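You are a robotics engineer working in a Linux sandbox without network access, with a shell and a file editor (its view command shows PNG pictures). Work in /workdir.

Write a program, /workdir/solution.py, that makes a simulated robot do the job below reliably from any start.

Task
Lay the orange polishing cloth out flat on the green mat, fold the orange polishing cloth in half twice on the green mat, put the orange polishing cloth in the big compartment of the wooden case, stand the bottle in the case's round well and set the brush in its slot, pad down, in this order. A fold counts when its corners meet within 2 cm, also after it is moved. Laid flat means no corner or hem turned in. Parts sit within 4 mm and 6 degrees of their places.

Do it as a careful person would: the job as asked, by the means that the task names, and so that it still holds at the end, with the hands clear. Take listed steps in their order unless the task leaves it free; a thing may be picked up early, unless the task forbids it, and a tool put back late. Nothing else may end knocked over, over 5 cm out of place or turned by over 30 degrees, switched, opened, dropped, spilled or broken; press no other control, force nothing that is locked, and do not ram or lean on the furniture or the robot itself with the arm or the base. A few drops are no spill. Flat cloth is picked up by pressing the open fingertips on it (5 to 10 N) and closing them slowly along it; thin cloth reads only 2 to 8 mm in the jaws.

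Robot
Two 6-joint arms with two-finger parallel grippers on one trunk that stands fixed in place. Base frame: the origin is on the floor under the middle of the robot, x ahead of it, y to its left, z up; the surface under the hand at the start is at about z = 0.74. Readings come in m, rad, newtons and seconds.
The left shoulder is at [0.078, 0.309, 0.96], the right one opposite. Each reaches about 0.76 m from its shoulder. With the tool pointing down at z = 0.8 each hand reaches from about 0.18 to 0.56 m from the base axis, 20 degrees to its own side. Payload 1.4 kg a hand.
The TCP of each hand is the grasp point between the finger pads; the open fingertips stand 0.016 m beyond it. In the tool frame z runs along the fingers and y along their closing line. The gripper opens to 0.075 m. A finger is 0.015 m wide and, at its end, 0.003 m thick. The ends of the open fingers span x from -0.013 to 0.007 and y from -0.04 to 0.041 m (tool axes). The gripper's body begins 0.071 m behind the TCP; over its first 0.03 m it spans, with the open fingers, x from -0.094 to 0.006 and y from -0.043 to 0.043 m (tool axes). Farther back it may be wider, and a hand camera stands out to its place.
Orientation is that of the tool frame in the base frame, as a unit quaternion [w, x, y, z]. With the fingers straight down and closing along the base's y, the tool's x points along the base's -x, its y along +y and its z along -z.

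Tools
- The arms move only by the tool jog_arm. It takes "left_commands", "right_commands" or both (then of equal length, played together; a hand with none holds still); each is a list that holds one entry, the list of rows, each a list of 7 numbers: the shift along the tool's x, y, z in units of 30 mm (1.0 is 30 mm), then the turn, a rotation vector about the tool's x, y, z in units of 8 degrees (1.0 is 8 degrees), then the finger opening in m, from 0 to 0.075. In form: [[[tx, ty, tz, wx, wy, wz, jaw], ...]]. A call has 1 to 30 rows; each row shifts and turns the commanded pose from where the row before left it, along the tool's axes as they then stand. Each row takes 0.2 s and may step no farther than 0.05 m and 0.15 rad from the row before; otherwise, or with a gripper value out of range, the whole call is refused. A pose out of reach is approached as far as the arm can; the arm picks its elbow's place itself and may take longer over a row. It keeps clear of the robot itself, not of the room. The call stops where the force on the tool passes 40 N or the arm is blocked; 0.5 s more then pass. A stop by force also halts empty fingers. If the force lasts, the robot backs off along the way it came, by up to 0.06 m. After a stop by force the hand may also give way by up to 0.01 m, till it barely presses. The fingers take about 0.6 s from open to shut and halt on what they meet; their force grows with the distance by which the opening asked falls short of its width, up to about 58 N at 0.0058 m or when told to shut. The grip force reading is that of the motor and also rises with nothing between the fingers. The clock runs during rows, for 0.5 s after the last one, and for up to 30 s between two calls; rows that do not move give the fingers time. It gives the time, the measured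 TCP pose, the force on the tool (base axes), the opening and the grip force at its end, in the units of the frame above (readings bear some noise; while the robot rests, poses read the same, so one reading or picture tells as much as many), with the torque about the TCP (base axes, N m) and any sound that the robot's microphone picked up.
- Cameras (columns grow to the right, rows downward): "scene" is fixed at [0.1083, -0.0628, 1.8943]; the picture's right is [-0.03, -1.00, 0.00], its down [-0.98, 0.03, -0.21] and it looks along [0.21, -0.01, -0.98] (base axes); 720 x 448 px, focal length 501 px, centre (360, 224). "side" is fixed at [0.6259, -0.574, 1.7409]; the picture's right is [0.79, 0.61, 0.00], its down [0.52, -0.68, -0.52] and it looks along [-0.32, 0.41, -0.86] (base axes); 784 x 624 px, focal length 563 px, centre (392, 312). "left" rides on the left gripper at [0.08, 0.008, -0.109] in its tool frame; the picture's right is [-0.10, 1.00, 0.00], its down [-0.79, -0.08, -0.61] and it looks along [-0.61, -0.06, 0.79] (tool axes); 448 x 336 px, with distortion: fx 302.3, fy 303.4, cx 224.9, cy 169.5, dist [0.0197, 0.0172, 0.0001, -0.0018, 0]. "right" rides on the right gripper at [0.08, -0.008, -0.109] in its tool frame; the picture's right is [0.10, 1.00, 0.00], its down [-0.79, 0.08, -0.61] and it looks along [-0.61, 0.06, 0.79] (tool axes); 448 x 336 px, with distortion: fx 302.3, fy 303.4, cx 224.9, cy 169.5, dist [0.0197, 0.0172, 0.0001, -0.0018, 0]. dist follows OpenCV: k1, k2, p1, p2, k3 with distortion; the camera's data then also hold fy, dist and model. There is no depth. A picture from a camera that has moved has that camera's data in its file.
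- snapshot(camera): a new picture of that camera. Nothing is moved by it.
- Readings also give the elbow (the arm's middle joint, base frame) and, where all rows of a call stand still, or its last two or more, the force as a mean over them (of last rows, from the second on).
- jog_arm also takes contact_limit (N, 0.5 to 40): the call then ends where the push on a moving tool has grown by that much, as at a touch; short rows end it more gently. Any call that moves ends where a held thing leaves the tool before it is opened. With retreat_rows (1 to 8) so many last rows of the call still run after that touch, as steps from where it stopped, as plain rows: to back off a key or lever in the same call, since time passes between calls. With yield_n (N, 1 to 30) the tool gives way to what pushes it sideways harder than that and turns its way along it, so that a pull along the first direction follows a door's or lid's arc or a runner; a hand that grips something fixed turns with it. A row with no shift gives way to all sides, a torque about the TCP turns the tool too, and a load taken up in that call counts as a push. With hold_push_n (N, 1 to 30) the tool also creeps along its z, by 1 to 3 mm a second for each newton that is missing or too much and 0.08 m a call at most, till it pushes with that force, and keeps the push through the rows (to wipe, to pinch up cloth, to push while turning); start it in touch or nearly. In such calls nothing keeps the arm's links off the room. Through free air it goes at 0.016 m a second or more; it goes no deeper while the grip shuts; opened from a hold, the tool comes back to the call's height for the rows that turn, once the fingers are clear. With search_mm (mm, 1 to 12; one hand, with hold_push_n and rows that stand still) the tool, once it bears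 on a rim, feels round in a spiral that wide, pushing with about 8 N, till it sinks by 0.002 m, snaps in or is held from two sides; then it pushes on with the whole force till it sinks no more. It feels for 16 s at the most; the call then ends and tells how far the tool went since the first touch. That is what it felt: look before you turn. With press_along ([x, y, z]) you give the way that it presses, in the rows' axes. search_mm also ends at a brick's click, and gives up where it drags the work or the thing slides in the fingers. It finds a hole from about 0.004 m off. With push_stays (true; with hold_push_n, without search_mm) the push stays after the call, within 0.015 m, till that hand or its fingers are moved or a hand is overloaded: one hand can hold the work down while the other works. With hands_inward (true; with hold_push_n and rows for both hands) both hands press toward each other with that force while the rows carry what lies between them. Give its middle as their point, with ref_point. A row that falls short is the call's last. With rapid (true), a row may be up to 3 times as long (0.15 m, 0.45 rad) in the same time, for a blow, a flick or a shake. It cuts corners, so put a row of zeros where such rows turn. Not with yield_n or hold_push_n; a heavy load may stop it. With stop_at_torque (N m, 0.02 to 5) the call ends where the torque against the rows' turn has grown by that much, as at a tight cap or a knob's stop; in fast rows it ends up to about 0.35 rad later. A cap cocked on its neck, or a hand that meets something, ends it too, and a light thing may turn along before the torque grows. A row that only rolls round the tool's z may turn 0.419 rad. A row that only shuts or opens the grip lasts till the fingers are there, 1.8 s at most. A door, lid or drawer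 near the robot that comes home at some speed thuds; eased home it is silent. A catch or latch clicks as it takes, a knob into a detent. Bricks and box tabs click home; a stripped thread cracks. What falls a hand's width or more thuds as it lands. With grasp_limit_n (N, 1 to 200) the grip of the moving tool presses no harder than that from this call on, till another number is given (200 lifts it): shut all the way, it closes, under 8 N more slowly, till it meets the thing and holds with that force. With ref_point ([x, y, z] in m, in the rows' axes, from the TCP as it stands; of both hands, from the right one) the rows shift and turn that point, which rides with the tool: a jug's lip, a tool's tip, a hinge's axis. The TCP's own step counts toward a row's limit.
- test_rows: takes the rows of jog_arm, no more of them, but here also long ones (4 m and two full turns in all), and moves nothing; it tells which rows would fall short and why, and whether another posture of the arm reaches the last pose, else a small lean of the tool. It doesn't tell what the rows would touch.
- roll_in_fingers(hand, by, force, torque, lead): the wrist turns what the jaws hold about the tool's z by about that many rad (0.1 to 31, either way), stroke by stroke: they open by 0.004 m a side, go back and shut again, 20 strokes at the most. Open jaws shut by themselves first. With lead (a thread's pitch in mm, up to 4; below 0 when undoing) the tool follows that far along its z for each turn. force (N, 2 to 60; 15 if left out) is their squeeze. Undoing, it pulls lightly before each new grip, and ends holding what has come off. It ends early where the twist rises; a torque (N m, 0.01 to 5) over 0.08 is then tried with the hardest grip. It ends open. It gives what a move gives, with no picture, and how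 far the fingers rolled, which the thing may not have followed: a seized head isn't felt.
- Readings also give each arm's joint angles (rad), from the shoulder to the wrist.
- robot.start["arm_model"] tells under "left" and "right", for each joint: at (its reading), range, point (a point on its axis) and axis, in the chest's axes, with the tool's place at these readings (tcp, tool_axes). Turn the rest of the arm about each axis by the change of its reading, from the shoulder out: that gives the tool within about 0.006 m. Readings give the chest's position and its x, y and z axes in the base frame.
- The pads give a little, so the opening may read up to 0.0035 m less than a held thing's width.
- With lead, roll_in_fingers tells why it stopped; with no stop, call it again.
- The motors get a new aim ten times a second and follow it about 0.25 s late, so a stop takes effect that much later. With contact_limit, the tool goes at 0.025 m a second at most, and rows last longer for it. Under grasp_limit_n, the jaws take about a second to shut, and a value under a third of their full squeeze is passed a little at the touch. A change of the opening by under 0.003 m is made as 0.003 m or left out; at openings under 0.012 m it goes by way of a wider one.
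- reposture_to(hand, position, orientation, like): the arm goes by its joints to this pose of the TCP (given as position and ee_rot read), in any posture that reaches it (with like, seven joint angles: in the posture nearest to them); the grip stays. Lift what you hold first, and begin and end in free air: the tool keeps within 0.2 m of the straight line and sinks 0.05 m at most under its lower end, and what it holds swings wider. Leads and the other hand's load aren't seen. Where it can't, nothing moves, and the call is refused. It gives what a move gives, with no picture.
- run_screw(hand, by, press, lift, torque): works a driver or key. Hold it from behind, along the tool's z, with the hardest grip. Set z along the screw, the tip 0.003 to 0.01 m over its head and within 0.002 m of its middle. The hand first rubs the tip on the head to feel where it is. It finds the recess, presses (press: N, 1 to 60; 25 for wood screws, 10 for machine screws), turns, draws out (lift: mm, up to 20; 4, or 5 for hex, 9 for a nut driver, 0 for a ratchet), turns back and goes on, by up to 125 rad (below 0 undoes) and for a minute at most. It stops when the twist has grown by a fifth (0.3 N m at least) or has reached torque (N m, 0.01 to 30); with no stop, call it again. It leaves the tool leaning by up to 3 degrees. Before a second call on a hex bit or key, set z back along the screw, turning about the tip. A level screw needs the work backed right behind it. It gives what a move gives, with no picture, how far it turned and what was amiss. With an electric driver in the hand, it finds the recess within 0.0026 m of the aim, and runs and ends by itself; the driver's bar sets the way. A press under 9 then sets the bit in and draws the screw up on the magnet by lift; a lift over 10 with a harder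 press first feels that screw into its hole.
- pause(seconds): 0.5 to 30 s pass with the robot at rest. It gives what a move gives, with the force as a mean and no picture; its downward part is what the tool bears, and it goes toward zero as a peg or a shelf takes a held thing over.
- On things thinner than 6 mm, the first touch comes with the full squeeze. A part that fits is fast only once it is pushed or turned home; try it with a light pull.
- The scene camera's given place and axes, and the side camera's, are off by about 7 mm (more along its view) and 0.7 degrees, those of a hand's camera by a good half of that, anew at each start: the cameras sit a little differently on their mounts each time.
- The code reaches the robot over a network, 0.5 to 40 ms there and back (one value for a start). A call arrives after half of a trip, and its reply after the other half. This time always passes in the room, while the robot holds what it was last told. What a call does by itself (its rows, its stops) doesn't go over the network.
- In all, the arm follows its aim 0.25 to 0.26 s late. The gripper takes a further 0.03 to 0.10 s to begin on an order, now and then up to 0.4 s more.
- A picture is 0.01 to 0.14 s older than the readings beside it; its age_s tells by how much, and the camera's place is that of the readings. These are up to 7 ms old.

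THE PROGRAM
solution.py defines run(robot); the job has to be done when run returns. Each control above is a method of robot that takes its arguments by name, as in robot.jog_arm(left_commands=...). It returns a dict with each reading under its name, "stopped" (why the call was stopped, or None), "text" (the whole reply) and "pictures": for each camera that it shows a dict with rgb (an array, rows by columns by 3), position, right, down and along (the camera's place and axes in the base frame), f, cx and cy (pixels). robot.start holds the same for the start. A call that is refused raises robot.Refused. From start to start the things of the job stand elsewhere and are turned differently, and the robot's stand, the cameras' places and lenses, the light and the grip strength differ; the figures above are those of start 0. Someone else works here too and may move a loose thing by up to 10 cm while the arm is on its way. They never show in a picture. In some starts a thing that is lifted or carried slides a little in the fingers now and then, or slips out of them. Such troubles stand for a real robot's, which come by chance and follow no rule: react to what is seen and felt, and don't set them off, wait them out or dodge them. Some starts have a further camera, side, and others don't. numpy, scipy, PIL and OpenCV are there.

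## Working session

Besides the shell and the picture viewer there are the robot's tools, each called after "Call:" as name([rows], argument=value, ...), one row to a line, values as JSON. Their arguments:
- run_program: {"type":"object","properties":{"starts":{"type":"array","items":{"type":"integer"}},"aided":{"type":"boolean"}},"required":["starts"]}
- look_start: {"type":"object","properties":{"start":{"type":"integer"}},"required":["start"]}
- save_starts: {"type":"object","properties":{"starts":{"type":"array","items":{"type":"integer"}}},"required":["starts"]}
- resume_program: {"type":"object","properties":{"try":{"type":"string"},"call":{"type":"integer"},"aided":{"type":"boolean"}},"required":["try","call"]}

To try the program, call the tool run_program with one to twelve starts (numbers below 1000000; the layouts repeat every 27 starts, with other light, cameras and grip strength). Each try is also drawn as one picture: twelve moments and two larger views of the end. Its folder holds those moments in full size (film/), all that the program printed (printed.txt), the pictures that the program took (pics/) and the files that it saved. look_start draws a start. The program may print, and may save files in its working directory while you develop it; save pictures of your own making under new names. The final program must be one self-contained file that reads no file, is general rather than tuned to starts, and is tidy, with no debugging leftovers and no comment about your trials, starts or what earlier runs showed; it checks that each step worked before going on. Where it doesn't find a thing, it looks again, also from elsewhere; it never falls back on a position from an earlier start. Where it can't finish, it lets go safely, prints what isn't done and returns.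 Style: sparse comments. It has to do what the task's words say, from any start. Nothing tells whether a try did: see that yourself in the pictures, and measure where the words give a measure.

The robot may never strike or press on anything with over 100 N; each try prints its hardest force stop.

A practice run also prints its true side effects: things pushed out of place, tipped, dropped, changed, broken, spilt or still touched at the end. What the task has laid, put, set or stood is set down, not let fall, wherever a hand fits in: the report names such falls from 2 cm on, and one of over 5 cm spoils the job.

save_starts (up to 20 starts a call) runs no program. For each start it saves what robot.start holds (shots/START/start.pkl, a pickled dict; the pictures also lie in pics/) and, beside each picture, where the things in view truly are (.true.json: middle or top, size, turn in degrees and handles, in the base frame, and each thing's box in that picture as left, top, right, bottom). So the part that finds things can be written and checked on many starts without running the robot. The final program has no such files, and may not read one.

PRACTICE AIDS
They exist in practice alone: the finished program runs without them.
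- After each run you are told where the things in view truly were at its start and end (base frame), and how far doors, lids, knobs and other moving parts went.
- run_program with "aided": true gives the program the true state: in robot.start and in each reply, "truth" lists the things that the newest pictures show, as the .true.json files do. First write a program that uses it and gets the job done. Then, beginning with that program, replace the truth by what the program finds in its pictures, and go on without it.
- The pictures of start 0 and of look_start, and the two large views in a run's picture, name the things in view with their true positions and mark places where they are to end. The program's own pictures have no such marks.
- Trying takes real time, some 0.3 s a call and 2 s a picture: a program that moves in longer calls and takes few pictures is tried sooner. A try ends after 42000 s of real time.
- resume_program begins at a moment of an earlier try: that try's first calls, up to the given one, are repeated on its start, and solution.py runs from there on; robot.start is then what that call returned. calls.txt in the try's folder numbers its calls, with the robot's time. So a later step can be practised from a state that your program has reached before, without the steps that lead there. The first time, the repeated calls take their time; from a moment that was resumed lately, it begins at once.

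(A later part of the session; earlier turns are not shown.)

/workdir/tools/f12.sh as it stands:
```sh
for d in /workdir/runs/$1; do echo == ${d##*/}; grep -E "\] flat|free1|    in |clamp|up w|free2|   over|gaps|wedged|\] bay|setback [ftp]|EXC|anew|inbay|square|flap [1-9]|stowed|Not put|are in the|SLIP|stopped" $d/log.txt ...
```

Call:
run_program(starts=[224,221,202,208,209,193,204,206,207,215,228,216], aided=true)

```text
start 224: the program ran to its end; ended at 1201 s after 788 calls; force stops 1, the hardest at 40 N; side effects: none; picture: runs/269_start224/film.png
truly, at the start (base frame, m): orange polishing cloth middle [0.462, -0.384, 0.754], its own corners [[0.44, -0.281, 0.741], [0.47, -0.356, 0.741], [0.56, -0.475, 0.741], [0.374, -0.395, 0.741]], 35% lying open; green mat top [0.425, -0.055, 0.74], turned -90.0 degrees; big compartment of the wooden case top [0.385, 0.298, 0.75], turned -90.0 degrees; cleaner bottle middle [0.453, 0.544, 0.789], turned -13.0 degrees; record brush middle [0.349, 0.432, 0.76], turned -81.0 degrees; cleaning job tray middle [0.385, 0.31, 0.747], turned -90.0 degrees; wooden case middle [0.385, 0.268, 0.758], turned -90.0 degrees
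truly, at the end (base frame, m): orange polishing cloth middle [0.291, 0.001, 0.726], its own corners [[0.226, 0.093, 0.639], [0.228, -0.139, 0.677], [0.421, -0.097, 0.746], [0.371, 0.142, 0.741]], 67% lying open; green mat top [0.425, -0.055, 0.74], turned -90.0 degrees; big compartment of the wooden case top [0.385, 0.298, 0.75], turned -90.0 degrees; cleaner bottle middle [0.453, 0.544, 0.789], turned -13.0 degrees; record brush middle [0.349, 0.432, 0.76], turned -81.0 degrees; cleaning job tray middle [0.385, 0.31, 0.747], turned -90.0 degrees; wooden case middle [0.385, 0.268, 0.758], turned -90.0 degrees; channel one fader middle [0.385, -0.697, 0.789], slid to 0.0 (shut 0.0, open 0.07); channel two fader middle [0.381, -0.728, 0.789], slid to 0.008 (shut 0.0, open 0.07); channel three fader middle [0.366, -0.754, 0.789], slid to 0.004 (shut 0.0, open 0.07); channel four fader middle [0.351, -0.781, 0.789], slid to 0.0 (shut 0.0, open 0.07); channel five fader middle [0.347, -0.812, 0.789], slid to 0.008 (shut 0.0, open 0.07)
truly, parts that move: channel one fader slides from 0 (shut) to 70 (open) mm: 0 at the start, 0 to 0 on the way, 0 at the end; channel two fader slides from 0 (shut) to 70 (open) mm: 8 at the start, 8 to 8 on the way, 8 at the end; channel three fader slides from 0 (shut) to 70 (open) mm: 4 at the start, 4 to 4 on the way, 4 at the end; channel four fader slides from 0 (shut) to 70 (open) mm: 0 at the start, 0 to 0 on the way, 0 at the end; channel five fader slides from 0 (shut) to 70 (open) mm: 8 at the start, 8 to 8 on the way, 8 at the end; channel six fader slides from 0 (shut) to 70 (open) mm: 4 at the start, 4 to 4 on the way, 4 at the end

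start 221: the program ran to its end; ended at 982 s after 642 calls; force stops 0; side effects: none; picture: runs/269_start221/film.png
truly, at the start (base frame, m): orange polishing cloth middle [0.467, -0.252, 0.757], its own corners [[0.46, -0.149, 0.741], [0.478, -0.227, 0.741], [0.525, -0.346, 0.741], [0.504, -0.221, 0.75]], 23% lying open; green mat top [0.475, 0.045, 0.74], turned -90.0 degrees; big compartment of the wooden case top [0.435, 0.398, 0.75], turned -90.0 degrees; cleaner bottle middle [0.495, 0.646, 0.789], turned -20.0 degrees; record brush middle [0.399, 0.532, 0.76], turned -81.0 degrees; cleaning job tray middle [0.435, 0.41, 0.747], turned -90.0 degrees; wooden case middle [0.435, 0.368, 0.758], turned -90.0 degrees
truly, at the end (base frame, m): orange polishing cloth middle [0.436, 0.405, 0.754], its own corners [[0.493, 0.339, 0.759], [0.491, 0.337, 0.759], [0.492, 0.347, 0.756], [0.493, 0.345, 0.754]], 25% lying open; green mat top [0.475, 0.045, 0.74], turned -90.0 degrees; big compartment of the wooden case top [0.433, 0.398, 0.75], turned -91.0 degrees; cleaner bottle middle [0.487, 0.282, 0.799], turned -61.0 degrees; record brush middle [0.404, 0.284, 0.765], turned -91.0 degrees; wooden case middle [0.432, 0.368, 0.758], turned -91.0 degrees; cleaning job tray middle [0.435, 0.41, 0.747], turned -90.0 degrees; channel one fader middle [0.435, -0.597, 0.789], slid to 0.0 (shut 0.0, open 0.07); channel two fader middle [0.431, -0.628, 0.789], slid to 0.008 (shut 0.0, open 0.07); channel three fader middle [0.416, -0.655, 0.789], slid to 0.004 (shut 0.0, open 0.07); channel four fader middle [0.401, -0.681, 0.789], slid to 0.0 (shut 0.0, open 0.07); channel five fader middle [0.397, -0.712, 0.789], slid to 0.008 (shut 0.0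, open 0.07); channel six fader middle [0.382, -0.738, 0.789], slid to 0.004 (shut 0.0, open 0.07); effect fader middle [0.367, -0.764, 0.789], slid to 0.0 (shut 0.0, open 0.07); group fader middle [0.354, -0.796, 0.789], slid to 0.0 (shut 0.0, open 0.07); mixer effect mute button middle [0.385, -0.79, 0.787], slid to -0.0 (shut 0.0, open 0.002)
truly, parts that move: channel one fader slides from 0 (shut) to 70 (open) mm: 0 at the start, 0 to 0 on the way, 0 at the end; channel two fader slides from 0 (shut) to 70 (open) mm: 8 at the start, 8 to 8 on the way, 8 at the end; channel three fader slides from 0 (shut) to 70 (open) mm: 4 at the start, 4 to 4 on the way, 4 at the end; channel four fader slides from 0 (shut) to 70 (open) mm: 0 at the start, 0 to 0 on the way, 0 at the end; channel five fader slides from 0 (shut) to 70 (open) mm: 8 at the start, 8 to 8 on the way, 8 at the end; channel six fader slides from 0 (shut) to 70 (open) mm: 4 at the start, 4 to 4 on the way, 4 at the end; effect fader slides from 0 (shut) to 70 (open) mm: 0 at the start, 0 to 0 on the way, 0 at the end; group fader slides from 0 (shut) to 70 (open) mm: 0 at the start, 0 to 0 on the way, 0 at the end

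start 202: the program ran to its end; ended at 697 s after 444 calls; force stops 0; side effects: none; picture: runs/269_start202/film.png
truly, at the start (base frame, m): orange polishing cloth middle [0.448, -0.372, 0.758], its own corners [[0.405, -0.262, 0.741], [0.452, -0.32, 0.741], [0.543, -0.42, 0.741], [0.399, -0.419, 0.741]], 26% lying open; green mat top [0.475, -0.105, 0.74], turned -90.0 degrees; big compartment of the wooden case top [0.435, 0.248, 0.75], turned -90.0 degrees; cleaner bottle middle [0.532, 0.465, 0.789], turned -112.0 degrees; record brush middle [0.399, 0.382, 0.76], turned -81.0 degrees; cleaning job tray middle [0.435, 0.26, 0.747], turned -90.0 degrees; wooden case middle [0.435, 0.218, 0.758], turned -90.0 degrees
truly, at the end (base frame, m): orange polishing cloth middle [0.433, 0.248, 0.755], its own corners [[0.495, 0.193, 0.754], [0.496, 0.191, 0.751], [0.494, 0.187, 0.751], [0.494, 0.202, 0.754]], 25% lying open; green mat top [0.475, -0.105, 0.74], turned -90.0 degrees; big compartment of the wooden case top [0.432, 0.246, 0.75], turned -91.0 degrees; cleaner bottle middle [0.485, 0.131, 0.799], turned -152.0 degrees; record brush middle [0.403, 0.132, 0.765], turned -91.0 degrees; cleaning job tray middle [0.435, 0.26, 0.747], turned -90.0 degrees; wooden case middle [0.432, 0.216, 0.758], turned -91.0 degrees; channel one fader middle [0.434, -0.747, 0.789], slid to 0.0 (shut 0.0, open 0.07); channel two fader middle [0.431, -0.778, 0.789], slid to 0.008 (shut 0.0, open 0.07)
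truly, parts that move: channel one fader slides from 0 (shut) to 70 (open) mm: 0 at the start, 0 to 0 on the way, 0 at the end; channel two fader slides from 0 (shut) to 70 (open) mm: 8 at the start, 8 to 8 on the way, 8 at the end; channel three fader slides from 0 (shut) to 70 (open) mm: 4 at the start, 4 to 4 on the way, 4 at the end; channel four fader slides from 0 (shut) to 70 (open) mm: 0 at the start, 0 to 0 on the way, 0 at the end

start 208: the program ran to its end; ended at 542 s after 379 calls; force stops 0; side effects: none; picture: runs/269_start208/film.png
truly, at the start (base frame, m): orange polishing cloth middle [0.423, -0.495, 0.756], its own corners [[0.376, -0.394, 0.741], [0.424, -0.463, 0.741], [0.519, -0.526, 0.741], [0.418, -0.446, 0.775]], 23% lying open; green mat top [0.475, -0.155, 0.74], turned -90.0 degrees; big compartment of the wooden case top [0.435, 0.198, 0.75], turned -90.0 degrees; cleaner bottle middle [0.436, 0.423, 0.789], turned 34.0 degrees; record brush middle [0.399, 0.332, 0.76], turned -81.0 degrees; cleaning job tray middle [0.435, 0.21, 0.747], turned -90.0 degrees; wooden case middle [0.435, 0.168, 0.758], turned -90.0 degrees
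truly, at the end (base frame, m): orange polishing cloth middle [0.432, 0.215, 0.756], its own corners [[0.487, 0.149, 0.754], [0.485, 0.151, 0.751], [0.487, 0.157, 0.761], [0.481, 0.15, 0.756]], 24% lying open; green mat top [0.475, -0.155, 0.74], turned -90.0 degrees; big compartment of the wooden case top [0.433, 0.198, 0.75], turned -91.0 degrees; cleaner bottle middle [0.489, 0.082, 0.799], turned -12.0 degrees; record brush middle [0.405, 0.083, 0.765], turned -91.0 degrees; cleaning job tray middle [0.435, 0.21, 0.747], turned -90.0 degrees; wooden case middle [0.433, 0.168, 0.758], turned -91.0 degrees
truly, parts that move: channel one fader slides from 0 (shut) to 70 (open) mm: 0 at the start, 0 to 0 on the way, 0 at the end; channel two fader slides from 0 (shut) to 70 (open) mm: 8 at the start, 8 to 8 on the way, 8 at the end; channel three fader slides from 0 (shut) to 70 (open) mm: 4 at the start, 4 to 4 on the way, 4 at the end; channel four fader slides from 0 (shut) to 70 (open) mm: 0 at the start, 0 to 0 on the way, 0 at the end; channel five fader slides from 0 (shut) to 70 (open) mm: 8 at the start, 8 to 8 on the way, 8 at the end; channel six fader slides from 0 (shut) to 70 (open) mm: 4 at the start, 4 to 4 on the way, 4 at the end; effect fader slides from 0 (shut) to 70 (open) mm: 0 at the start, 0 to 0 on the way, 0 at the end

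start 209: the program ran to its end; ended at 1201 s after 733 calls; force stops 0; side effects: none; picture: runs/269_start209/film.png
truly, at the start (base frame, m): orange polishing cloth middle [0.439, -0.395, 0.749], its own corners [[0.407, -0.28, 0.741], [0.433, -0.361, 0.741], [0.535, -0.442, 0.739], [0.401, -0.453, 0.716]], 21% lying open; green mat top [0.425, -0.005, 0.74], turned -90.0 degrees; big compartment of the wooden case top [0.385, 0.348, 0.75], turned -90.0 degrees; cleaner bottle middle [0.468, 0.571, 0.789], turned 158.0 degrees; record brush middle [0.349, 0.482, 0.76], turned -81.0 degrees; cleaning job tray middle [0.385, 0.36, 0.747], turned -90.0 degrees; wooden case middle [0.385, 0.318, 0.758], turned -90.0 degrees
truly, at the end (base frame, m): orange polishing cloth middle [0.365, 0.012, 0.743], its own corners [[0.471, -0.121, 0.741], [0.472, 0.125, 0.757], [0.288, 0.157, 0.742], [0.284, -0.052, 0.741]], 81% lying open; green mat top [0.425, -0.005, 0.74], turned -90.0 degrees; big compartment of the wooden case top [0.385, 0.348, 0.75], turned -90.0 degrees; cleaner bottle middle [0.468, 0.571, 0.789], turned 158.0 degrees; record brush middle [0.349, 0.482, 0.76], turned -81.0 degrees; wooden case middle [0.385, 0.318, 0.758], turned -90.0 degrees; cleaning job tray middle [0.385, 0.36, 0.747], turned -90.0 degrees
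truly, parts that move: channel one fader slides from 0 (shut) to 70 (open) mm: 0 at the start, 0 to 0 on the way, 0 at the end; channel two fader slides from 0 (shut) to 70 (open) mm: 8 at the start, 8 to 8 on the way, 8 at the end; channel three fader slides from 0 (shut) to 70 (open) mm: 4 at the start, 4 to 4 on the way, 4 at the end; channel four fader slides from 0 (shut) to 70 (open) mm: 0 at the start, 0 to 0 on the way, 0 at the end; channel five fader slides from 0 (shut) to 70 (open) mm: 8 at the start, 8 to 8 on the way, 8 at the end; channel six fader slides from 0 (shut) to 70 (open) mm: 4 at the start, 4 to 4 on the way, 4 at the end; effect fader slides from 0 (shut) to 70 (open) mm: 0 at the start, 0 to 0 on the way, 0 at the end

start 193: the program ran to its end; ended at 697 s after 453 calls; force stops 0; side effects: none; picture: runs/269_start193/film.png
truly, at the start (base frame, m): orange polishing cloth middle [0.378, -0.489, 0.755], its own corners [[0.387, -0.373, 0.741], [0.389, -0.451, 0.741], [0.441, -0.556, 0.741], [0.405, -0.584, 0.741]], 24% lying open; green mat top [0.475, -0.155, 0.74], turned -90.0 degrees; big compartment of the wooden case top [0.435, 0.198, 0.75], turned -90.0 degrees; cleaner bottle middle [0.5, 0.448, 0.789], turned -172.0 degrees; record brush middle [0.399, 0.332, 0.76], turned -81.0 degrees; cleaning job tray middle [0.435, 0.21, 0.747], turned -90.0 degrees; wooden case middle [0.435, 0.168, 0.758], turned -90.0 degrees
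truly, at the end (base frame, m): orange polishing cloth middle [0.422, 0.194, 0.753], its own corners [[0.485, 0.139, 0.751], [0.485, 0.137, 0.754], [0.475, 0.128, 0.753], [0.473, 0.13, 0.755]], 27% lying open; green mat top [0.475, -0.155, 0.74], turned -90.0 degrees; big compartment of the wooden case top [0.432, 0.198, 0.75], turned -91.0 degrees; cleaner bottle middle [0.485, 0.082, 0.799], turned 140.0 degrees; record brush middle [0.402, 0.082, 0.765], turned -91.0 degrees; cleaning job tray middle [0.435, 0.21, 0.747], turned -90.0 degrees; wooden case middle [0.431, 0.168, 0.758], turned -91.0 degrees
truly, parts that move: channel one fader slides from 0 (shut) to 70 (open) mm: 0 at the start, 0 to 0 on the way, 0 at the end; channel two fader slides from 0 (shut) to 70 (open) mm: 8 at the start, 8 to 8 on the way, 8 at the end; channel three fader slides from 0 (shut) to 70 (open) mm: 4 at the start, 4 to 4 on the way, 4 at the end; channel four fader slides from 0 (shut) to 70 (open) mm: 0 at the start, 0 to 0 on the way, 0 at the end; channel five fader slides from 0 (shut) to 70 (open) mm: 8 at the start, 8 to 8 on the way, 8 at the end; channel six fader slides from 0 (shut) to 70 (open) mm: 4 at the start, 4 to 4 on the way, 4 at the end; effect fader slides from 0 (shut) to 70 (open) mm: 0 at the start, 0 to 0 on the way, 0 at the end; rack amplifier master knob turns from -135 (shut) to 135 (open) degrees: 60 at the start, 60 to 60 on the way, 60 at the end

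start 204: the program ran to its end; ended at 1203 s after 735 calls; force stops 0; side effects: none; picture: runs/269_start204/film.png
truly, at the start (base frame, m): orange polishing cloth middle [0.437, -0.379, 0.757], its own corners [[0.376, -0.292, 0.741], [0.431, -0.354, 0.741], [0.557, -0.431, 0.741], [0.371, -0.407, 0.741]], 30% lying open; green mat top [0.475, -0.055, 0.74], turned -90.0 degrees; big compartment of the wooden case top [0.435, 0.298, 0.75], turned -90.0 degrees; cleaner bottle middle [0.524, 0.546, 0.789], turned 158.0 degrees; record brush middle [0.399, 0.432, 0.76], turned -81.0 degrees; cleaning job tray middle [0.435, 0.31, 0.747], turned -90.0 degrees; wooden case middle [0.435, 0.268, 0.758], turned -90.0 degrees
truly, at the end (base frame, m): orange polishing cloth middle [0.405, -0.058, 0.743], its own corners [[0.543, 0.048, 0.758], [0.321, -0.015, 0.767], [0.343, -0.22, 0.75], [0.318, 0.022, 0.744]], 51% lying open; green mat top [0.475, -0.055, 0.74], turned -90.0 degrees; big compartment of the wooden case top [0.435, 0.298, 0.75], turned -90.0 degrees; cleaner bottle middle [0.524, 0.546, 0.789], turned 158.0 degrees; record brush middle [0.399, 0.432, 0.76], turned -81.0 degrees; wooden case middle [0.435, 0.268, 0.758], turned -90.0 degrees; cleaning job tray middle [0.435, 0.31, 0.747], turned -90.0 degrees
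truly, parts that move: channel one fader slides from 0 (shut) to 70 (open) mm: 0 at the start, 0 to 0 on the way, 0 at the end; channel two fader slides from 0 (shut) to 70 (open) mm: 8 at the start, 8 to 8 on the way, 8 at the end; channel three fader slides from 0 (shut) to 70 (open) mm: 4 at the start, 4 to 4 on the way, 4 at the end; channel four fader slides from 0 (shut) to 70 (open) mm: 0 at the start, 0 to 0 on the way, 0 at the end; channel five fader slides from 0 (shut) to 70 (open) mm: 8 at the start, 8 to 8 on the way, 8 at the end; channel six fader slides from 0 (shut) to 70 (open) mm: 4 at the start, 4 to 4 on the way, 4 at the end; rack amplifier power switch turns from -13 (shut) to 13 (open) degrees: -13 at the start, -13 to -13 on the way, -13 at the end

start 206: the program ran to its end; ended at 1200 s after 764 calls; force stops 0; side effects: none; picture: runs/269_start206/film.png
truly, at the start (base frame, m): orange polishing cloth middle [0.537, -0.404, 0.756], its own corners [[0.508, -0.298, 0.741], [0.546, -0.376, 0.741], [0.597, -0.468, 0.741], [0.564, -0.379, 0.741]], 28% lying open; green mat top [0.525, -0.055, 0.74], turned -90.0 degrees; big compartment of the wooden case top [0.485, 0.298, 0.75], turned -90.0 degrees; cleaner bottle middle [0.471, 0.549, 0.789], turned 42.0 degrees; record brush middle [0.449, 0.432, 0.76], turned -81.0 degrees; cleaning job tray middle [0.485, 0.31, 0.747], turned -90.0 degrees; wooden case middle [0.485, 0.268, 0.758], turned -90.0 degrees
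truly, at the end (base frame, m): orange polishing cloth middle [0.491, 0.293, 0.753], its own corners [[0.55, 0.234, 0.752], [0.55, 0.23, 0.751], [0.541, 0.23, 0.752], [0.544, 0.23, 0.752]], 27% lying open; green mat top [0.525, -0.055, 0.74], turned -90.0 degrees; big compartment of the wooden case top [0.484, 0.298, 0.75], turned -90.0 degrees; cleaner bottle middle [0.539, 0.183, 0.799], turned -3.0 degrees; record brush middle [0.449, 0.432, 0.76], turned -81.0 degrees; cleaning job tray middle [0.485, 0.31, 0.747], turned -90.0 degrees; wooden case middle [0.484, 0.268, 0.758], turned -90.0 degrees; channel one fader middle [0.484, -0.698, 0.789], slid to 0.0 (shut 0.0, open 0.07); channel two fader middle [0.481, -0.728, 0.789], slid to 0.008 (shut 0.0, open 0.07); channel three fader middle [0.466, -0.755, 0.789], slid to 0.004 (shut 0.0, open 0.07); channel four fader middle [0.451, -0.781, 0.789], slid to 0.0 (shut 0.0, open 0.07)
truly, parts that move: channel one fader slides from 0 (shut) to 70 (open) mm: 0 at the start, 0 to 0 on the way, 0 at the end; channel two fader slides from 0 (shut) to 70 (open) mm: 8 at the start, 8 to 8 on the way, 8 at the end; channel three fader slides from 0 (shut) to 70 (open) mm: 4 at the start, 4 to 4 on the way, 4 at the end; channel four fader slides from 0 (shut) to 70 (open) mm: 0 at the start, 0 to 0 on the way, 0 at the end; channel five fader slides from 0 (shut) to 70 (open) mm: 8 at the start, 8 to 8 on the way, 8 at the end

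start 207: the program ran to its end; ended at 1118 s after 660 calls; force stops 0; side effects: none; picture: runs/269_start207/film.png
truly, at the start (base frame, m): orange polishing cloth middle [0.535, -0.44, 0.759], its own corners [[0.52, -0.332, 0.741], [0.542, -0.425, 0.74], [0.607, -0.502, 0.741], [0.526, -0.383, 0.794]], 23% lying open; green mat top [0.525, -0.105, 0.74], turned -90.0 degrees; big compartment of the wooden case top [0.485, 0.248, 0.75], turned -90.0 degrees; cleaner bottle middle [0.55, 0.489, 0.789], turned 155.0 degrees; record brush middle [0.449, 0.382, 0.76], turned -81.0 degrees; cleaning job tray middle [0.485, 0.26, 0.747], turned -90.0 degrees; wooden case middle [0.485, 0.218, 0.758], turned -90.0 degrees
truly, at the end (base frame, m): orange polishing cloth middle [0.484, 0.261, 0.753], its own corners [[0.533, 0.197, 0.752], [0.533, 0.197, 0.751], [0.539, 0.2, 0.757], [0.541, 0.196, 0.758]], 27% lying open; green mat top [0.525, -0.105, 0.74], turned -90.0 degrees; big compartment of the wooden case top [0.481, 0.247, 0.75], turned -91.0 degrees; cleaner bottle middle [0.534, 0.132, 0.799], turned 110.0 degrees; record brush middle [0.451, 0.133, 0.765], turned -91.0 degrees; cleaning job tray middle [0.485, 0.26, 0.747], turned -90.0 degrees; wooden case middle [0.481, 0.217, 0.758], turned -91.0 degrees; channel one fader middle [0.484, -0.748, 0.789], slid to 0.0 (shut 0.0, open 0.07); channel two fader middle [0.481, -0.778, 0.789], slid to 0.008 (shut 0.0, open 0.07)
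truly, parts that move: channel one fader slides from 0 (shut) to 70 (open) mm: 0 at the start, 0 to 0 on the way, 0 at the end; channel two fader slides from 0 (shut) to 70 (open) mm: 8 at the start, 8 to 8 on the way, 8 at the end; channel three fader slides from 0 (shut) to 70 (open) mm: 4 at the start, 4 to 4 on the way, 4 at the end

start 215: the program ran to its end; ended at 929 s after 584 calls; force stops 0; side effects: none; picture: runs/269_start215/film.png
truly, at the start (base frame, m): orange polishing cloth middle [0.49, -0.536, 0.752], its own corners [[0.504, -0.432, 0.741], [0.511, -0.514, 0.741], [0.526, -0.588, 0.694], [0.519, -0.53, 0.752]], 20% lying open; green mat top [0.525, -0.155, 0.74], turned -90.0 degrees; big compartment of the wooden case top [0.485, 0.198, 0.75], turned -90.0 degrees; cleaner bottle middle [0.545, 0.332, 0.794], turned -75.0 degrees; record brush middle [0.449, 0.332, 0.76], turned -81.0 degrees; cleaning job tray middle [0.485, 0.21, 0.747], turned -90.0 degrees; wooden case middle [0.485, 0.168, 0.758], turned -90.0 degrees
truly, at the end (base frame, m): orange polishing cloth middle [0.467, 0.197, 0.758], its own corners [[0.522, 0.135, 0.762], [0.523, 0.133, 0.76], [0.519, 0.134, 0.753], [0.521, 0.134, 0.752]], 26% lying open; green mat top [0.525, -0.155, 0.74], turned -90.0 degrees; big compartment of the wooden case top [0.462, 0.208, 0.755], turned -92.0 degrees; cleaner bottle middle [0.518, 0.09, 0.801], turned -103.0 degrees; record brush middle [0.428, 0.141, 0.775], turned -92.0 degrees; wooden case middle [0.461, 0.178, 0.763], turned -92.0 degrees; cleaning job tray middle [0.491, 0.173, 0.747], turned -90.0 degrees
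truly, parts that move: channel one fader slides from 0 (shut) to 70 (open) mm: 0 at the start, 0 to 0 on the way, 0 at the end; channel two fader slides from 0 (shut) to 70 (open) mm: 8 at the start, 8 to 8 on the way, 8 at the end; channel three fader slides from 0 (shut) to 70 (open) mm: 4 at the start, 4 to 4 on the way, 4 at the end; channel four fader slides from 0 (shut) to 70 (open) mm: 0 at the start, 0 to 0 on the way, 0 at the end

start 228: the program ran to its end; ended at 1200 s after 767 calls; force stops 0; side effects: care case is still touched; care brush is still touched; care bottle does not stay where it was left; picture: runs/269_start228/film.png
truly, at the start (base frame, m): orange polishing cloth middle [0.416, -0.271, 0.757], its own corners [[0.419, -0.165, 0.741], [0.415, -0.247, 0.741], [0.467, -0.361, 0.741], [0.456, -0.253, 0.741]], 25% lying open; green mat top [0.475, -0.005, 0.74], turned -90.0 degrees; big compartment of the wooden case top [0.435, 0.348, 0.75], turned -90.0 degrees; cleaner bottle middle [0.472, 0.583, 0.789], turned -25.0 degrees; record brush middle [0.399, 0.482, 0.76], turned -81.0 degrees; cleaning job tray middle [0.435, 0.36, 0.747], turned -90.0 degrees; wooden case middle [0.435, 0.318, 0.758], turned -90.0 degrees
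truly, at the end (base frame, m): orange polishing cloth middle [0.404, 0.226, 0.775], its own corners [[0.468, 0.169, 0.77], [0.469, 0.166, 0.771], [0.458, 0.168, 0.776], [0.458, 0.17, 0.777]], 26% lying open; green mat top [0.475, -0.005, 0.74], turned -90.0 degrees; big compartment of the wooden case top [0.406, 0.217, 0.772], turned -87.0 degrees; cleaner bottle middle [0.47, 0.106, 0.819], turned -65.0 degrees; record brush middle [0.377, 0.148, 0.79], turned -87.0 degrees; wooden case middle [0.408, 0.188, 0.78], turned -87.0 degrees; cleaning job tray middle [0.416, 0.274, 0.747], turned -88.0 degrees; channel one fader middle [0.435, -0.647, 0.789], slid to 0.0 (shut 0.0, open 0.07); channel two fader middle [0.431, -0.678, 0.789], slid to 0.008 (shut 0.0, open 0.07); channel three fader middle [0.416, -0.705, 0.789], slid to 0.004 (shut 0.0, open 0.07); channel four fader middle [0.401, -0.731, 0.789], slid to 0.0 (shut 0.0, open 0.07); channel five fader middle [0.397, -0.762, 0.789], slid to 0.008 (shut 0.0, open 0.07); channel six fader middle [0.382, -0.788, 0.789], slid to 0.004 (shut 0.0, open 0.07)
truly, parts that move: channel one fader slides from 0 (shut) to 70 (open) mm: 0 at the start, 0 to 0 on the way, 0 at the end; channel two fader slides from 0 (shut) to 70 (open) mm: 8 at the start, 8 to 8 on the way, 8 at the end; channel three fader slides from 0 (shut) to 70 (open) mm: 4 at the start, 4 to 4 on the way, 4 at the end; channel four fader slides from 0 (shut) to 70 (open) mm: 0 at the start, 0 to 0 on the way, 0 at the end; channel six fader slides from 0 (shut) to 70 (open) mm: 4 at the start, 4 to 4 on the way, 4 at the end; effect fader slides from 0 (shut) to 70 (open) mm: 0 at the start, 0 to 0 on the way, 0 at the end; channel five fader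 slides from 0 (shut) to 70 (open) mm: 8 at the start, 8 to 8 on the way, 8 at the end

start 216: the program ran to its end; ended at 1003 s after 634 calls; force stops 0; side effects: none; picture: runs/269_start216/film.png
truly, at the start (base frame, m): orange polishing cloth middle [0.447, -0.444, 0.756], its own corners [[0.411, -0.342, 0.741], [0.452, -0.416, 0.741], [0.53, -0.51, 0.741], [0.487, -0.414, 0.741]], 26% lying open; green mat top [0.475, -0.155, 0.74], turned -90.0 degrees; big compartment of the wooden case top [0.435, 0.198, 0.75], turned -90.0 degrees; cleaner bottle middle [0.5, 0.435, 0.789], turned -43.0 degrees; record brush middle [0.399, 0.332, 0.76], turned -81.0 degrees; cleaning job tray middle [0.435, 0.21, 0.747], turned -90.0 degrees; wooden case middle [0.435, 0.168, 0.758], turned -90.0 degrees
truly, at the end (base frame, m): orange polishing cloth middle [0.416, 0.196, 0.757], its own corners [[0.468, 0.128, 0.752], [0.47, 0.131, 0.752], [0.466, 0.138, 0.762], [0.469, 0.13, 0.752]], 26% lying open; green mat top [0.475, -0.155, 0.74], turned -90.0 degrees; big compartment of the wooden case top [0.409, 0.205, 0.755], turned -91.0 degrees; cleaner bottle middle [0.467, 0.088, 0.801], turned -79.0 degrees; record brush middle [0.377, 0.138, 0.774], turned -91.0 degrees; cleaning job tray middle [0.42, 0.183, 0.747], turned -90.0 degrees; wooden case middle [0.409, 0.175, 0.763], turned -91.0 degrees
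truly, parts that move: channel one fader slides from 0 (shut) to 70 (open) mm: 0 at the start, 0 to 0 on the way, 0 at the end; channel two fader slides from 0 (shut) to 70 (open) mm: 8 at the start, 8 to 8 on the way, 8 at the end; channel three fader slides from 0 (shut) to 70 (open) mm: 4 at the start, 4 to 4 on the way, 4 at the end; channel four fader slides from 0 (shut) to 70 (open) mm: 0 at the start, 0 to 0 on the way, 0 at the end; channel five fader slides from 0 (shut) to 70 (open) mm: 8 at the start, 8 to 8 on the way, 8 at the end
```

```bash
cd /workdir && sh tools/f12.sh '269_*' | cut -c1-900
```

```text
== 269_start193
[226 376s] flat| f1 [[1,-3,8],[4,-254,1],[1,-254,0]]| in58| w21| 0.00| free2 11/20 [[1,-2,6],[7,7,12],[5,3,19]]| over 10 crease 115 length 255| square 11/20 7| gaps [19, 19, 20]| wedged 0 w27 21/21 [[0,0,2],[-19,9,1],[-14,13,7]]| MISS| wedged 0 w34 22/22 [[-1,0,2],[-20,10,1],[-15,13,6]]| bay 15/15 [[-1,0,3],[-10,11,3],[-6,13,5]]| inbay [79, 68]| square 15/16 6| gaps [17, 17, 17]|[398 617s] stowed|inbay after bottle 15/15|inbay before test 15/15| slip|SLIPPED in test|[447 690s] stowed|inbay after brush 15/16| inbay [80, 70]|The cloth, the bottle and the brush are in the case.|
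== 269_start202
[214 354s] flat| f1 [[0,-3,1],[2,-252,1],[4,-252,0]]| in37| w16| 0.00| free2 17/18 [[-2,-2,0],[-8,-2,6],[-8,-15,5]]| over 2 crease 126 length 255| square 17/18 3| gaps [13, 13, 13]| wedged 0 w16 16/16 [[1,-2,0],[2,-7,3],[14,-8,2]]| MISS| wedged 0 w32 15/16 [[1,-2,0],[2,-6,4],[14,-7,3]]| bay 17/17 [[6,-2,0],[7,-2,3],[17,-2,3]]| inbay [67, 66]| square 16/16 6| gaps [14, 15, 15]|[382 611s] stowed|inbay after bottle 15/15|inbay before test 15/15|inbay test placed 0.0 -0.033 0|[437 688s] stowed|inbay after brush 15/15| inbay [68, 66]|The cloth, the bottle and the brush are in the case.|
== 269_start204
[208 344s] flat| f1 [[-1,-3,0],[1,-257,-2],[-1,-255,-2]]| in49| w19| 0.00| free2 21/21 [[-2,-4,1],[9,8,5],[-2,-10,2]]| over 2 crease 129 length 257| square 21/21 5| gaps [21, 22, 22]| wedged 0 w34 20/20 [[3,-1,0],[-8,6,6],[10,-2,1]]| bay 28/29 [[2,-1,0],[-4,6,5],[18,-12,0]]| inbay [79, 75]| square 28/29 8| gaps [30, 30, 29]|
 ANEW cloth does not lie folded in the case|[406 626s] flat| f1 [[3,5,4],[4,-250,5],[3,-254,0]]| in48| w19| 0.00| free2 10/13 [[2,5,3],[3,2,4],[2,-5,11]]| over 1 crease 128 length 256| square 10/13 5| gaps [6, 6, 6]| wedged 0 w30 9/11 [[-4,1,1],[-1,3,2],[5,1,8]]| bay 26/27 [[17,-5,0],[19,-3,2],[25,-6,8]]| inbay [77, 82]| square 27/28 7| gaps [27, 26, 28]|
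 ANEW cloth does not lie folded in the case| slip|Not put away: the cloth, the bottle and the brush (dev limit).|
== 269_start206
[200 330s] flat| f1 [[-8,0,0],[-6,-247,0],[-3,-255,0]]| in37| w21| 0.00| free2 14/24 [[-7,1,0],[-8,-8,12],[-9,-11,19]]| over 0 crease 126 length 252| square 14/24 9| gaps [5, 5, 6]| wedged 0 w21 12/14 [[-1,-6,0],[4,-7,8],[6,-10,7]]| MISS| wedged 0 w27 28/28 [[0,-5,0],[10,-6,10],[23,-15,2]]| MISS| wedged 0 w30 37/38 [[0,-5,0],[21,-2,11],[35,-12,6]]| bay 36/37 [[0,-3,1],[29,0,11],[35,-9,6]]| inbay [77, 75]| square 35/36 10| flap 3| gaps [38, 38, 38]|
 ANEW cloth does not lie folded in the case|[579 940s] flat| f1 [[2,2,0],[-6,-252,2],[-6,-250,1]]| in60| w15| 1.00| MISS| in37| w17| 0.00| free2 7/7 [[3,2,0],[-4,4,-1],[-2,-2,2]]| over 3 crease 126 length 251| square 7/7 7| gaps [4, 3, 5]| wedged 0 w34 12/12 [[-2,3,1],[-3,-5,0],[6,-6,0]]| bay 9/9 [[0,3,0],[0,-6,-1],[3,-6,0]]| inbay [73, 69]| square 9/9 6| gaps [3, 3, 3]|[757 1188s] stowed|inbay after bottle 10/10|Not put away: the brush (dev limit).|
== 269_start207
[228 398s] flat| f1 [[-3,-9,12],[-11,-197,2],[-14,-253,0]]| in60| w0| MISS|
 ANEW cloth lies askew|[450 814s] flat| f1 [[0,4,0],[-9,-248,0],[-8,-247,0]]| in46| w21| 0.00| free2 8/12 [[1,3,1],[-7,3,9],[-5,-1,7]]| over 0 crease 128 length 254| square 8/12 4| gaps [4, 5, 4]| wedged 0 w36 8/10 [[-2,0,1],[-2,-8,6],[2,-6,5]]| bay 8/11 [[-1,0,1],[-2,-8,7],[1,-6,6]]| inbay [74, 85]| square 8/11 6| gaps [4, 3, 4]|[599 1031s] stowed|inbay after bottle 8/11|inbay before test 8/11|inbay test placed -0.03 -0.029 0|[653 1110s] stowed|inbay after brush 8/11| inbay [74, 85]|The cloth, the bottle and the brush are in the case.|
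== 269_start208
[129 199s] flat| f1 [[0,5,1],[-1,-250,2],[-2,-247,-1]]| in49| w18| 1.00| MISS| in43| w21| 0.00| free2 14/17 [[0,4,1],[6,8,7],[1,-5,15]]| over 2 crease 125 length 251| square 14/17 5| gaps [14, 13, 14]| wedged 0 w21 12/12 [[-3,0,1],[-6,5,2],[4,-1,6]]| MISS| wedged 0 w34 10/12 [[-3,0,1],[-2,8,2],[6,3,8]]| bay 9/11 [[-1,-3,3],[0,3,3],[7,-3,8]]| inbay [70, 83]| square 9/12 13| gaps [9, 9, 9]|[319 458s] stowed|inbay after bottle 9/12|inbay before test 9/12|inbay test placed -0.03 -0.029 0|[372 534s] stowed|inbay after brush 9/12| inbay [71, 84]|The cloth, the bottle and the brush are in the case.|
== 269_start209
 ! stopped 234 row 1 (left hand): the arm was blocked (hand |[322 544s] flat| f1 [[4,0,0],[5,-243,2],[4,-255,0]]| in58| w21| 0.00| free2 19/28 [[4,1,0],[16,-10,18],[13,-3,25]]| over 2 crease 120 length 255| square 19/28 7| flap 1| gaps [54, 30, 55]|
 ANEW corners do not meet| slip|[558 930s] flat| f1 [[0,5,3],[-1,-243,3],[0,-254,-3]]| in46| w21| 0.00| free2 19/35 [[0,5,4],[12,-3,19],[11,-10,32]]| over 0 crease 123 length 256| square 19/35 7| gaps [40, 38, 38]|
 ANEW corners do not meet|Not put away: the cloth, the bottle and the brush (dev limit).|
== 269_start215
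 slip|[175 261s] flat| setback fold_once the cloth was out of reach| f1 [[0,0,1],[3,-251,0],[4,-256,0]]| in41| w22| 0.00| free2 5/17 [[0,0,1],[-1,5,9],[0,1,17]]| over 6 crease 110 length 255| square 5/17 6| gaps [4, 3, 5]| wedged 0 w35 7/10 [[0,1,1],[-6,-2,5],[-5,-2,9]]| bay 4/9 [[0,2,1],[-1,-2,7],[0,-1,9]]| inbay [70, 67]| square 4/9 5| gaps [3, 3, 3]|[328 472s] stowed|inbay after bottle 3/9|inbay before test 3/9|inbay test placed -0.03 -0.029 0|Not put away: the brush (the brush would not go into its place).|
== 269_start216
[146 223s] flat| f1 [[1,7,2],[7,-245,8],[9,-251,0]]| in56| w17| 1.00| MISS| in51| w0| MISS| in51| w19| 1.00| MISS| in60| w17| 0.00| free2 19/24 [[1,6,0],[4,-1,1],[5,-13,14]]| over 0 crease 129 length 251| square 19/24 4| gaps [21, 21, 19]| wedged 0 w28 15/18 [[-5,1,0],[1,0,1],[10,3,9]]| bay 9/13 [[-2,1,1],[0,-1,1],[6,5,11]]| inbay [69, 68]| square 10/14 4| gaps [6, 7, 7]|[376 538s] stowed|inbay after bottle 9/14|inbay before test 9/14|inbay test placed -0.03 -0.029 0|Not put away: the brush (the brush would not go into its place).|
== 269_start221
[290 467s] flat| f1 [[2,-2,-1],[-1,-249,-12],[-1,-248,-13]]| in46| w20| 0.00| free2 22/22 [[4,-5,1],[13,15,5],[6,5,2]]| over 11 crease 115 length 254| square 22/22 8| gaps [27, 26, 43]|
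 ANEW corners do not meet|[442 702s] flat| f1 [[0,0,2],[2,-249,-11],[2,-247,-12]]| in37| w20| 0.00| free2 15/15 [[2,-1,1],[5,14,3],[2,10,2]]| over 11 crease 112 length 253| square 15/15 6| flap 2| gaps [10, 20, 9]| wedged 0 w31 15/15 [[0,2,1],[-14,5,1],[-11,3,1]]| bay 10/10 [[3,1,2],[-7,2,5],[-6,0,5]]| inbay [73, 77]| square 10/10 4| gaps [5, 5, 4]|[593 916s] stowed|inbay after bottle 10/10|inbay before test 10/10|[636 975s] stowed|inbay after brush 10/10| inbay [74, 79]|The cloth, the bottle and the brush are in the case.|
== 269_start224
[243 403s] flat| f1 [[-2,-5,-1],[-1,-256,-1],[-5,-254,-4]]| in47| w15| 1.00| MISS| in48| w19| 0.00| free2 19/20 [[-3,-6,0],[6,-2,1],[-4,-18,6]]| over 1 crease 125 length 252| square 19/20 6| gaps [15, 15, 15]| wedged 0 w15 14/14 [[3,-1,0],[0,3,2],[13,-1,1]]| MISS| wedged 0 w34 18/18 [[2,-1,0],[5,3,0],[18,0,1]]| bay 20/20 [[7,-3,-4],[11,-1,-3],[20,-2,-2]]| inbay [69, 72]| square 19/19 5| gaps [20, 20, 20]|
 ANEW cloth does not lie folded in the case| ! stopped 533 row 3 (left hand): the force on the tool pass|[547 856s] flat| f1 [[1,-2,1],[-6,-254,1],[-5,-252,0]]| in49| w15| 1.00| MISS| in37| w23| 0.00| free2 19/22 [[1,-2,1],[-4,2,1],[-10,-15,11]]| over 1 crease 126 length 251| square 19/22 6| gaps [17, 17, 16]| wedged 0 w19 23/25 [[2,0,1],[-2,-5,1],[17,-16,9]]| MISS| wedged 0 w46 24/26 [[2,1,1],[-1,-4,1],[18,-15,10]]| bay 15/18 [[4,2,1],[1,10,3],[14,5,10]]| inbay [70, 75]| square 20/24 4| gaps [18, 19, 19]|
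 ANEW cloth does not lie folded in the case|Not put away: the cloth, the bottle and the brush (dev limit).|
== 269_start228
[147 219s] flat| f1 [[0,-4,1],[4,-258,1],[4,-255,0]]| in60| w17| 0.67| MISS| in59| w23| 0.00| free2 31/32 [[-2,-4,1],[19,19,7],[7,4,8]]| over 14 crease 113 length 252| square 31/32 10| gaps [51, 51, 54]|
 ANEW corners do not meet|[331 500s] flat| f1 [[-1,3,1],[1,-247,1],[-1,-251,0]]| in60| w17| 1.00| MISS| in60| w20| 0.00| free2 15/16 [[-2,3,1],[13,1,7],[10,-4,5]]| over 0 crease 127 length 250| square 15/16 6| gaps [19, 19, 19]| wedged 0 w33 14/15 [[-3,-1,1],[-1,12,3],[3,12,5]]| bay 14/15 [[-2,-2,1],[-2,11,3],[0,12,5]]| inbay [70, 80]| square 13/14 5| gaps [11, 11, 11]|[510 754s] stowed|inbay after bottle 13/14|inbay before test 13/14|inbay test placed -0.03 -0.029 0|Not put away: the brush (dev limit).|
```

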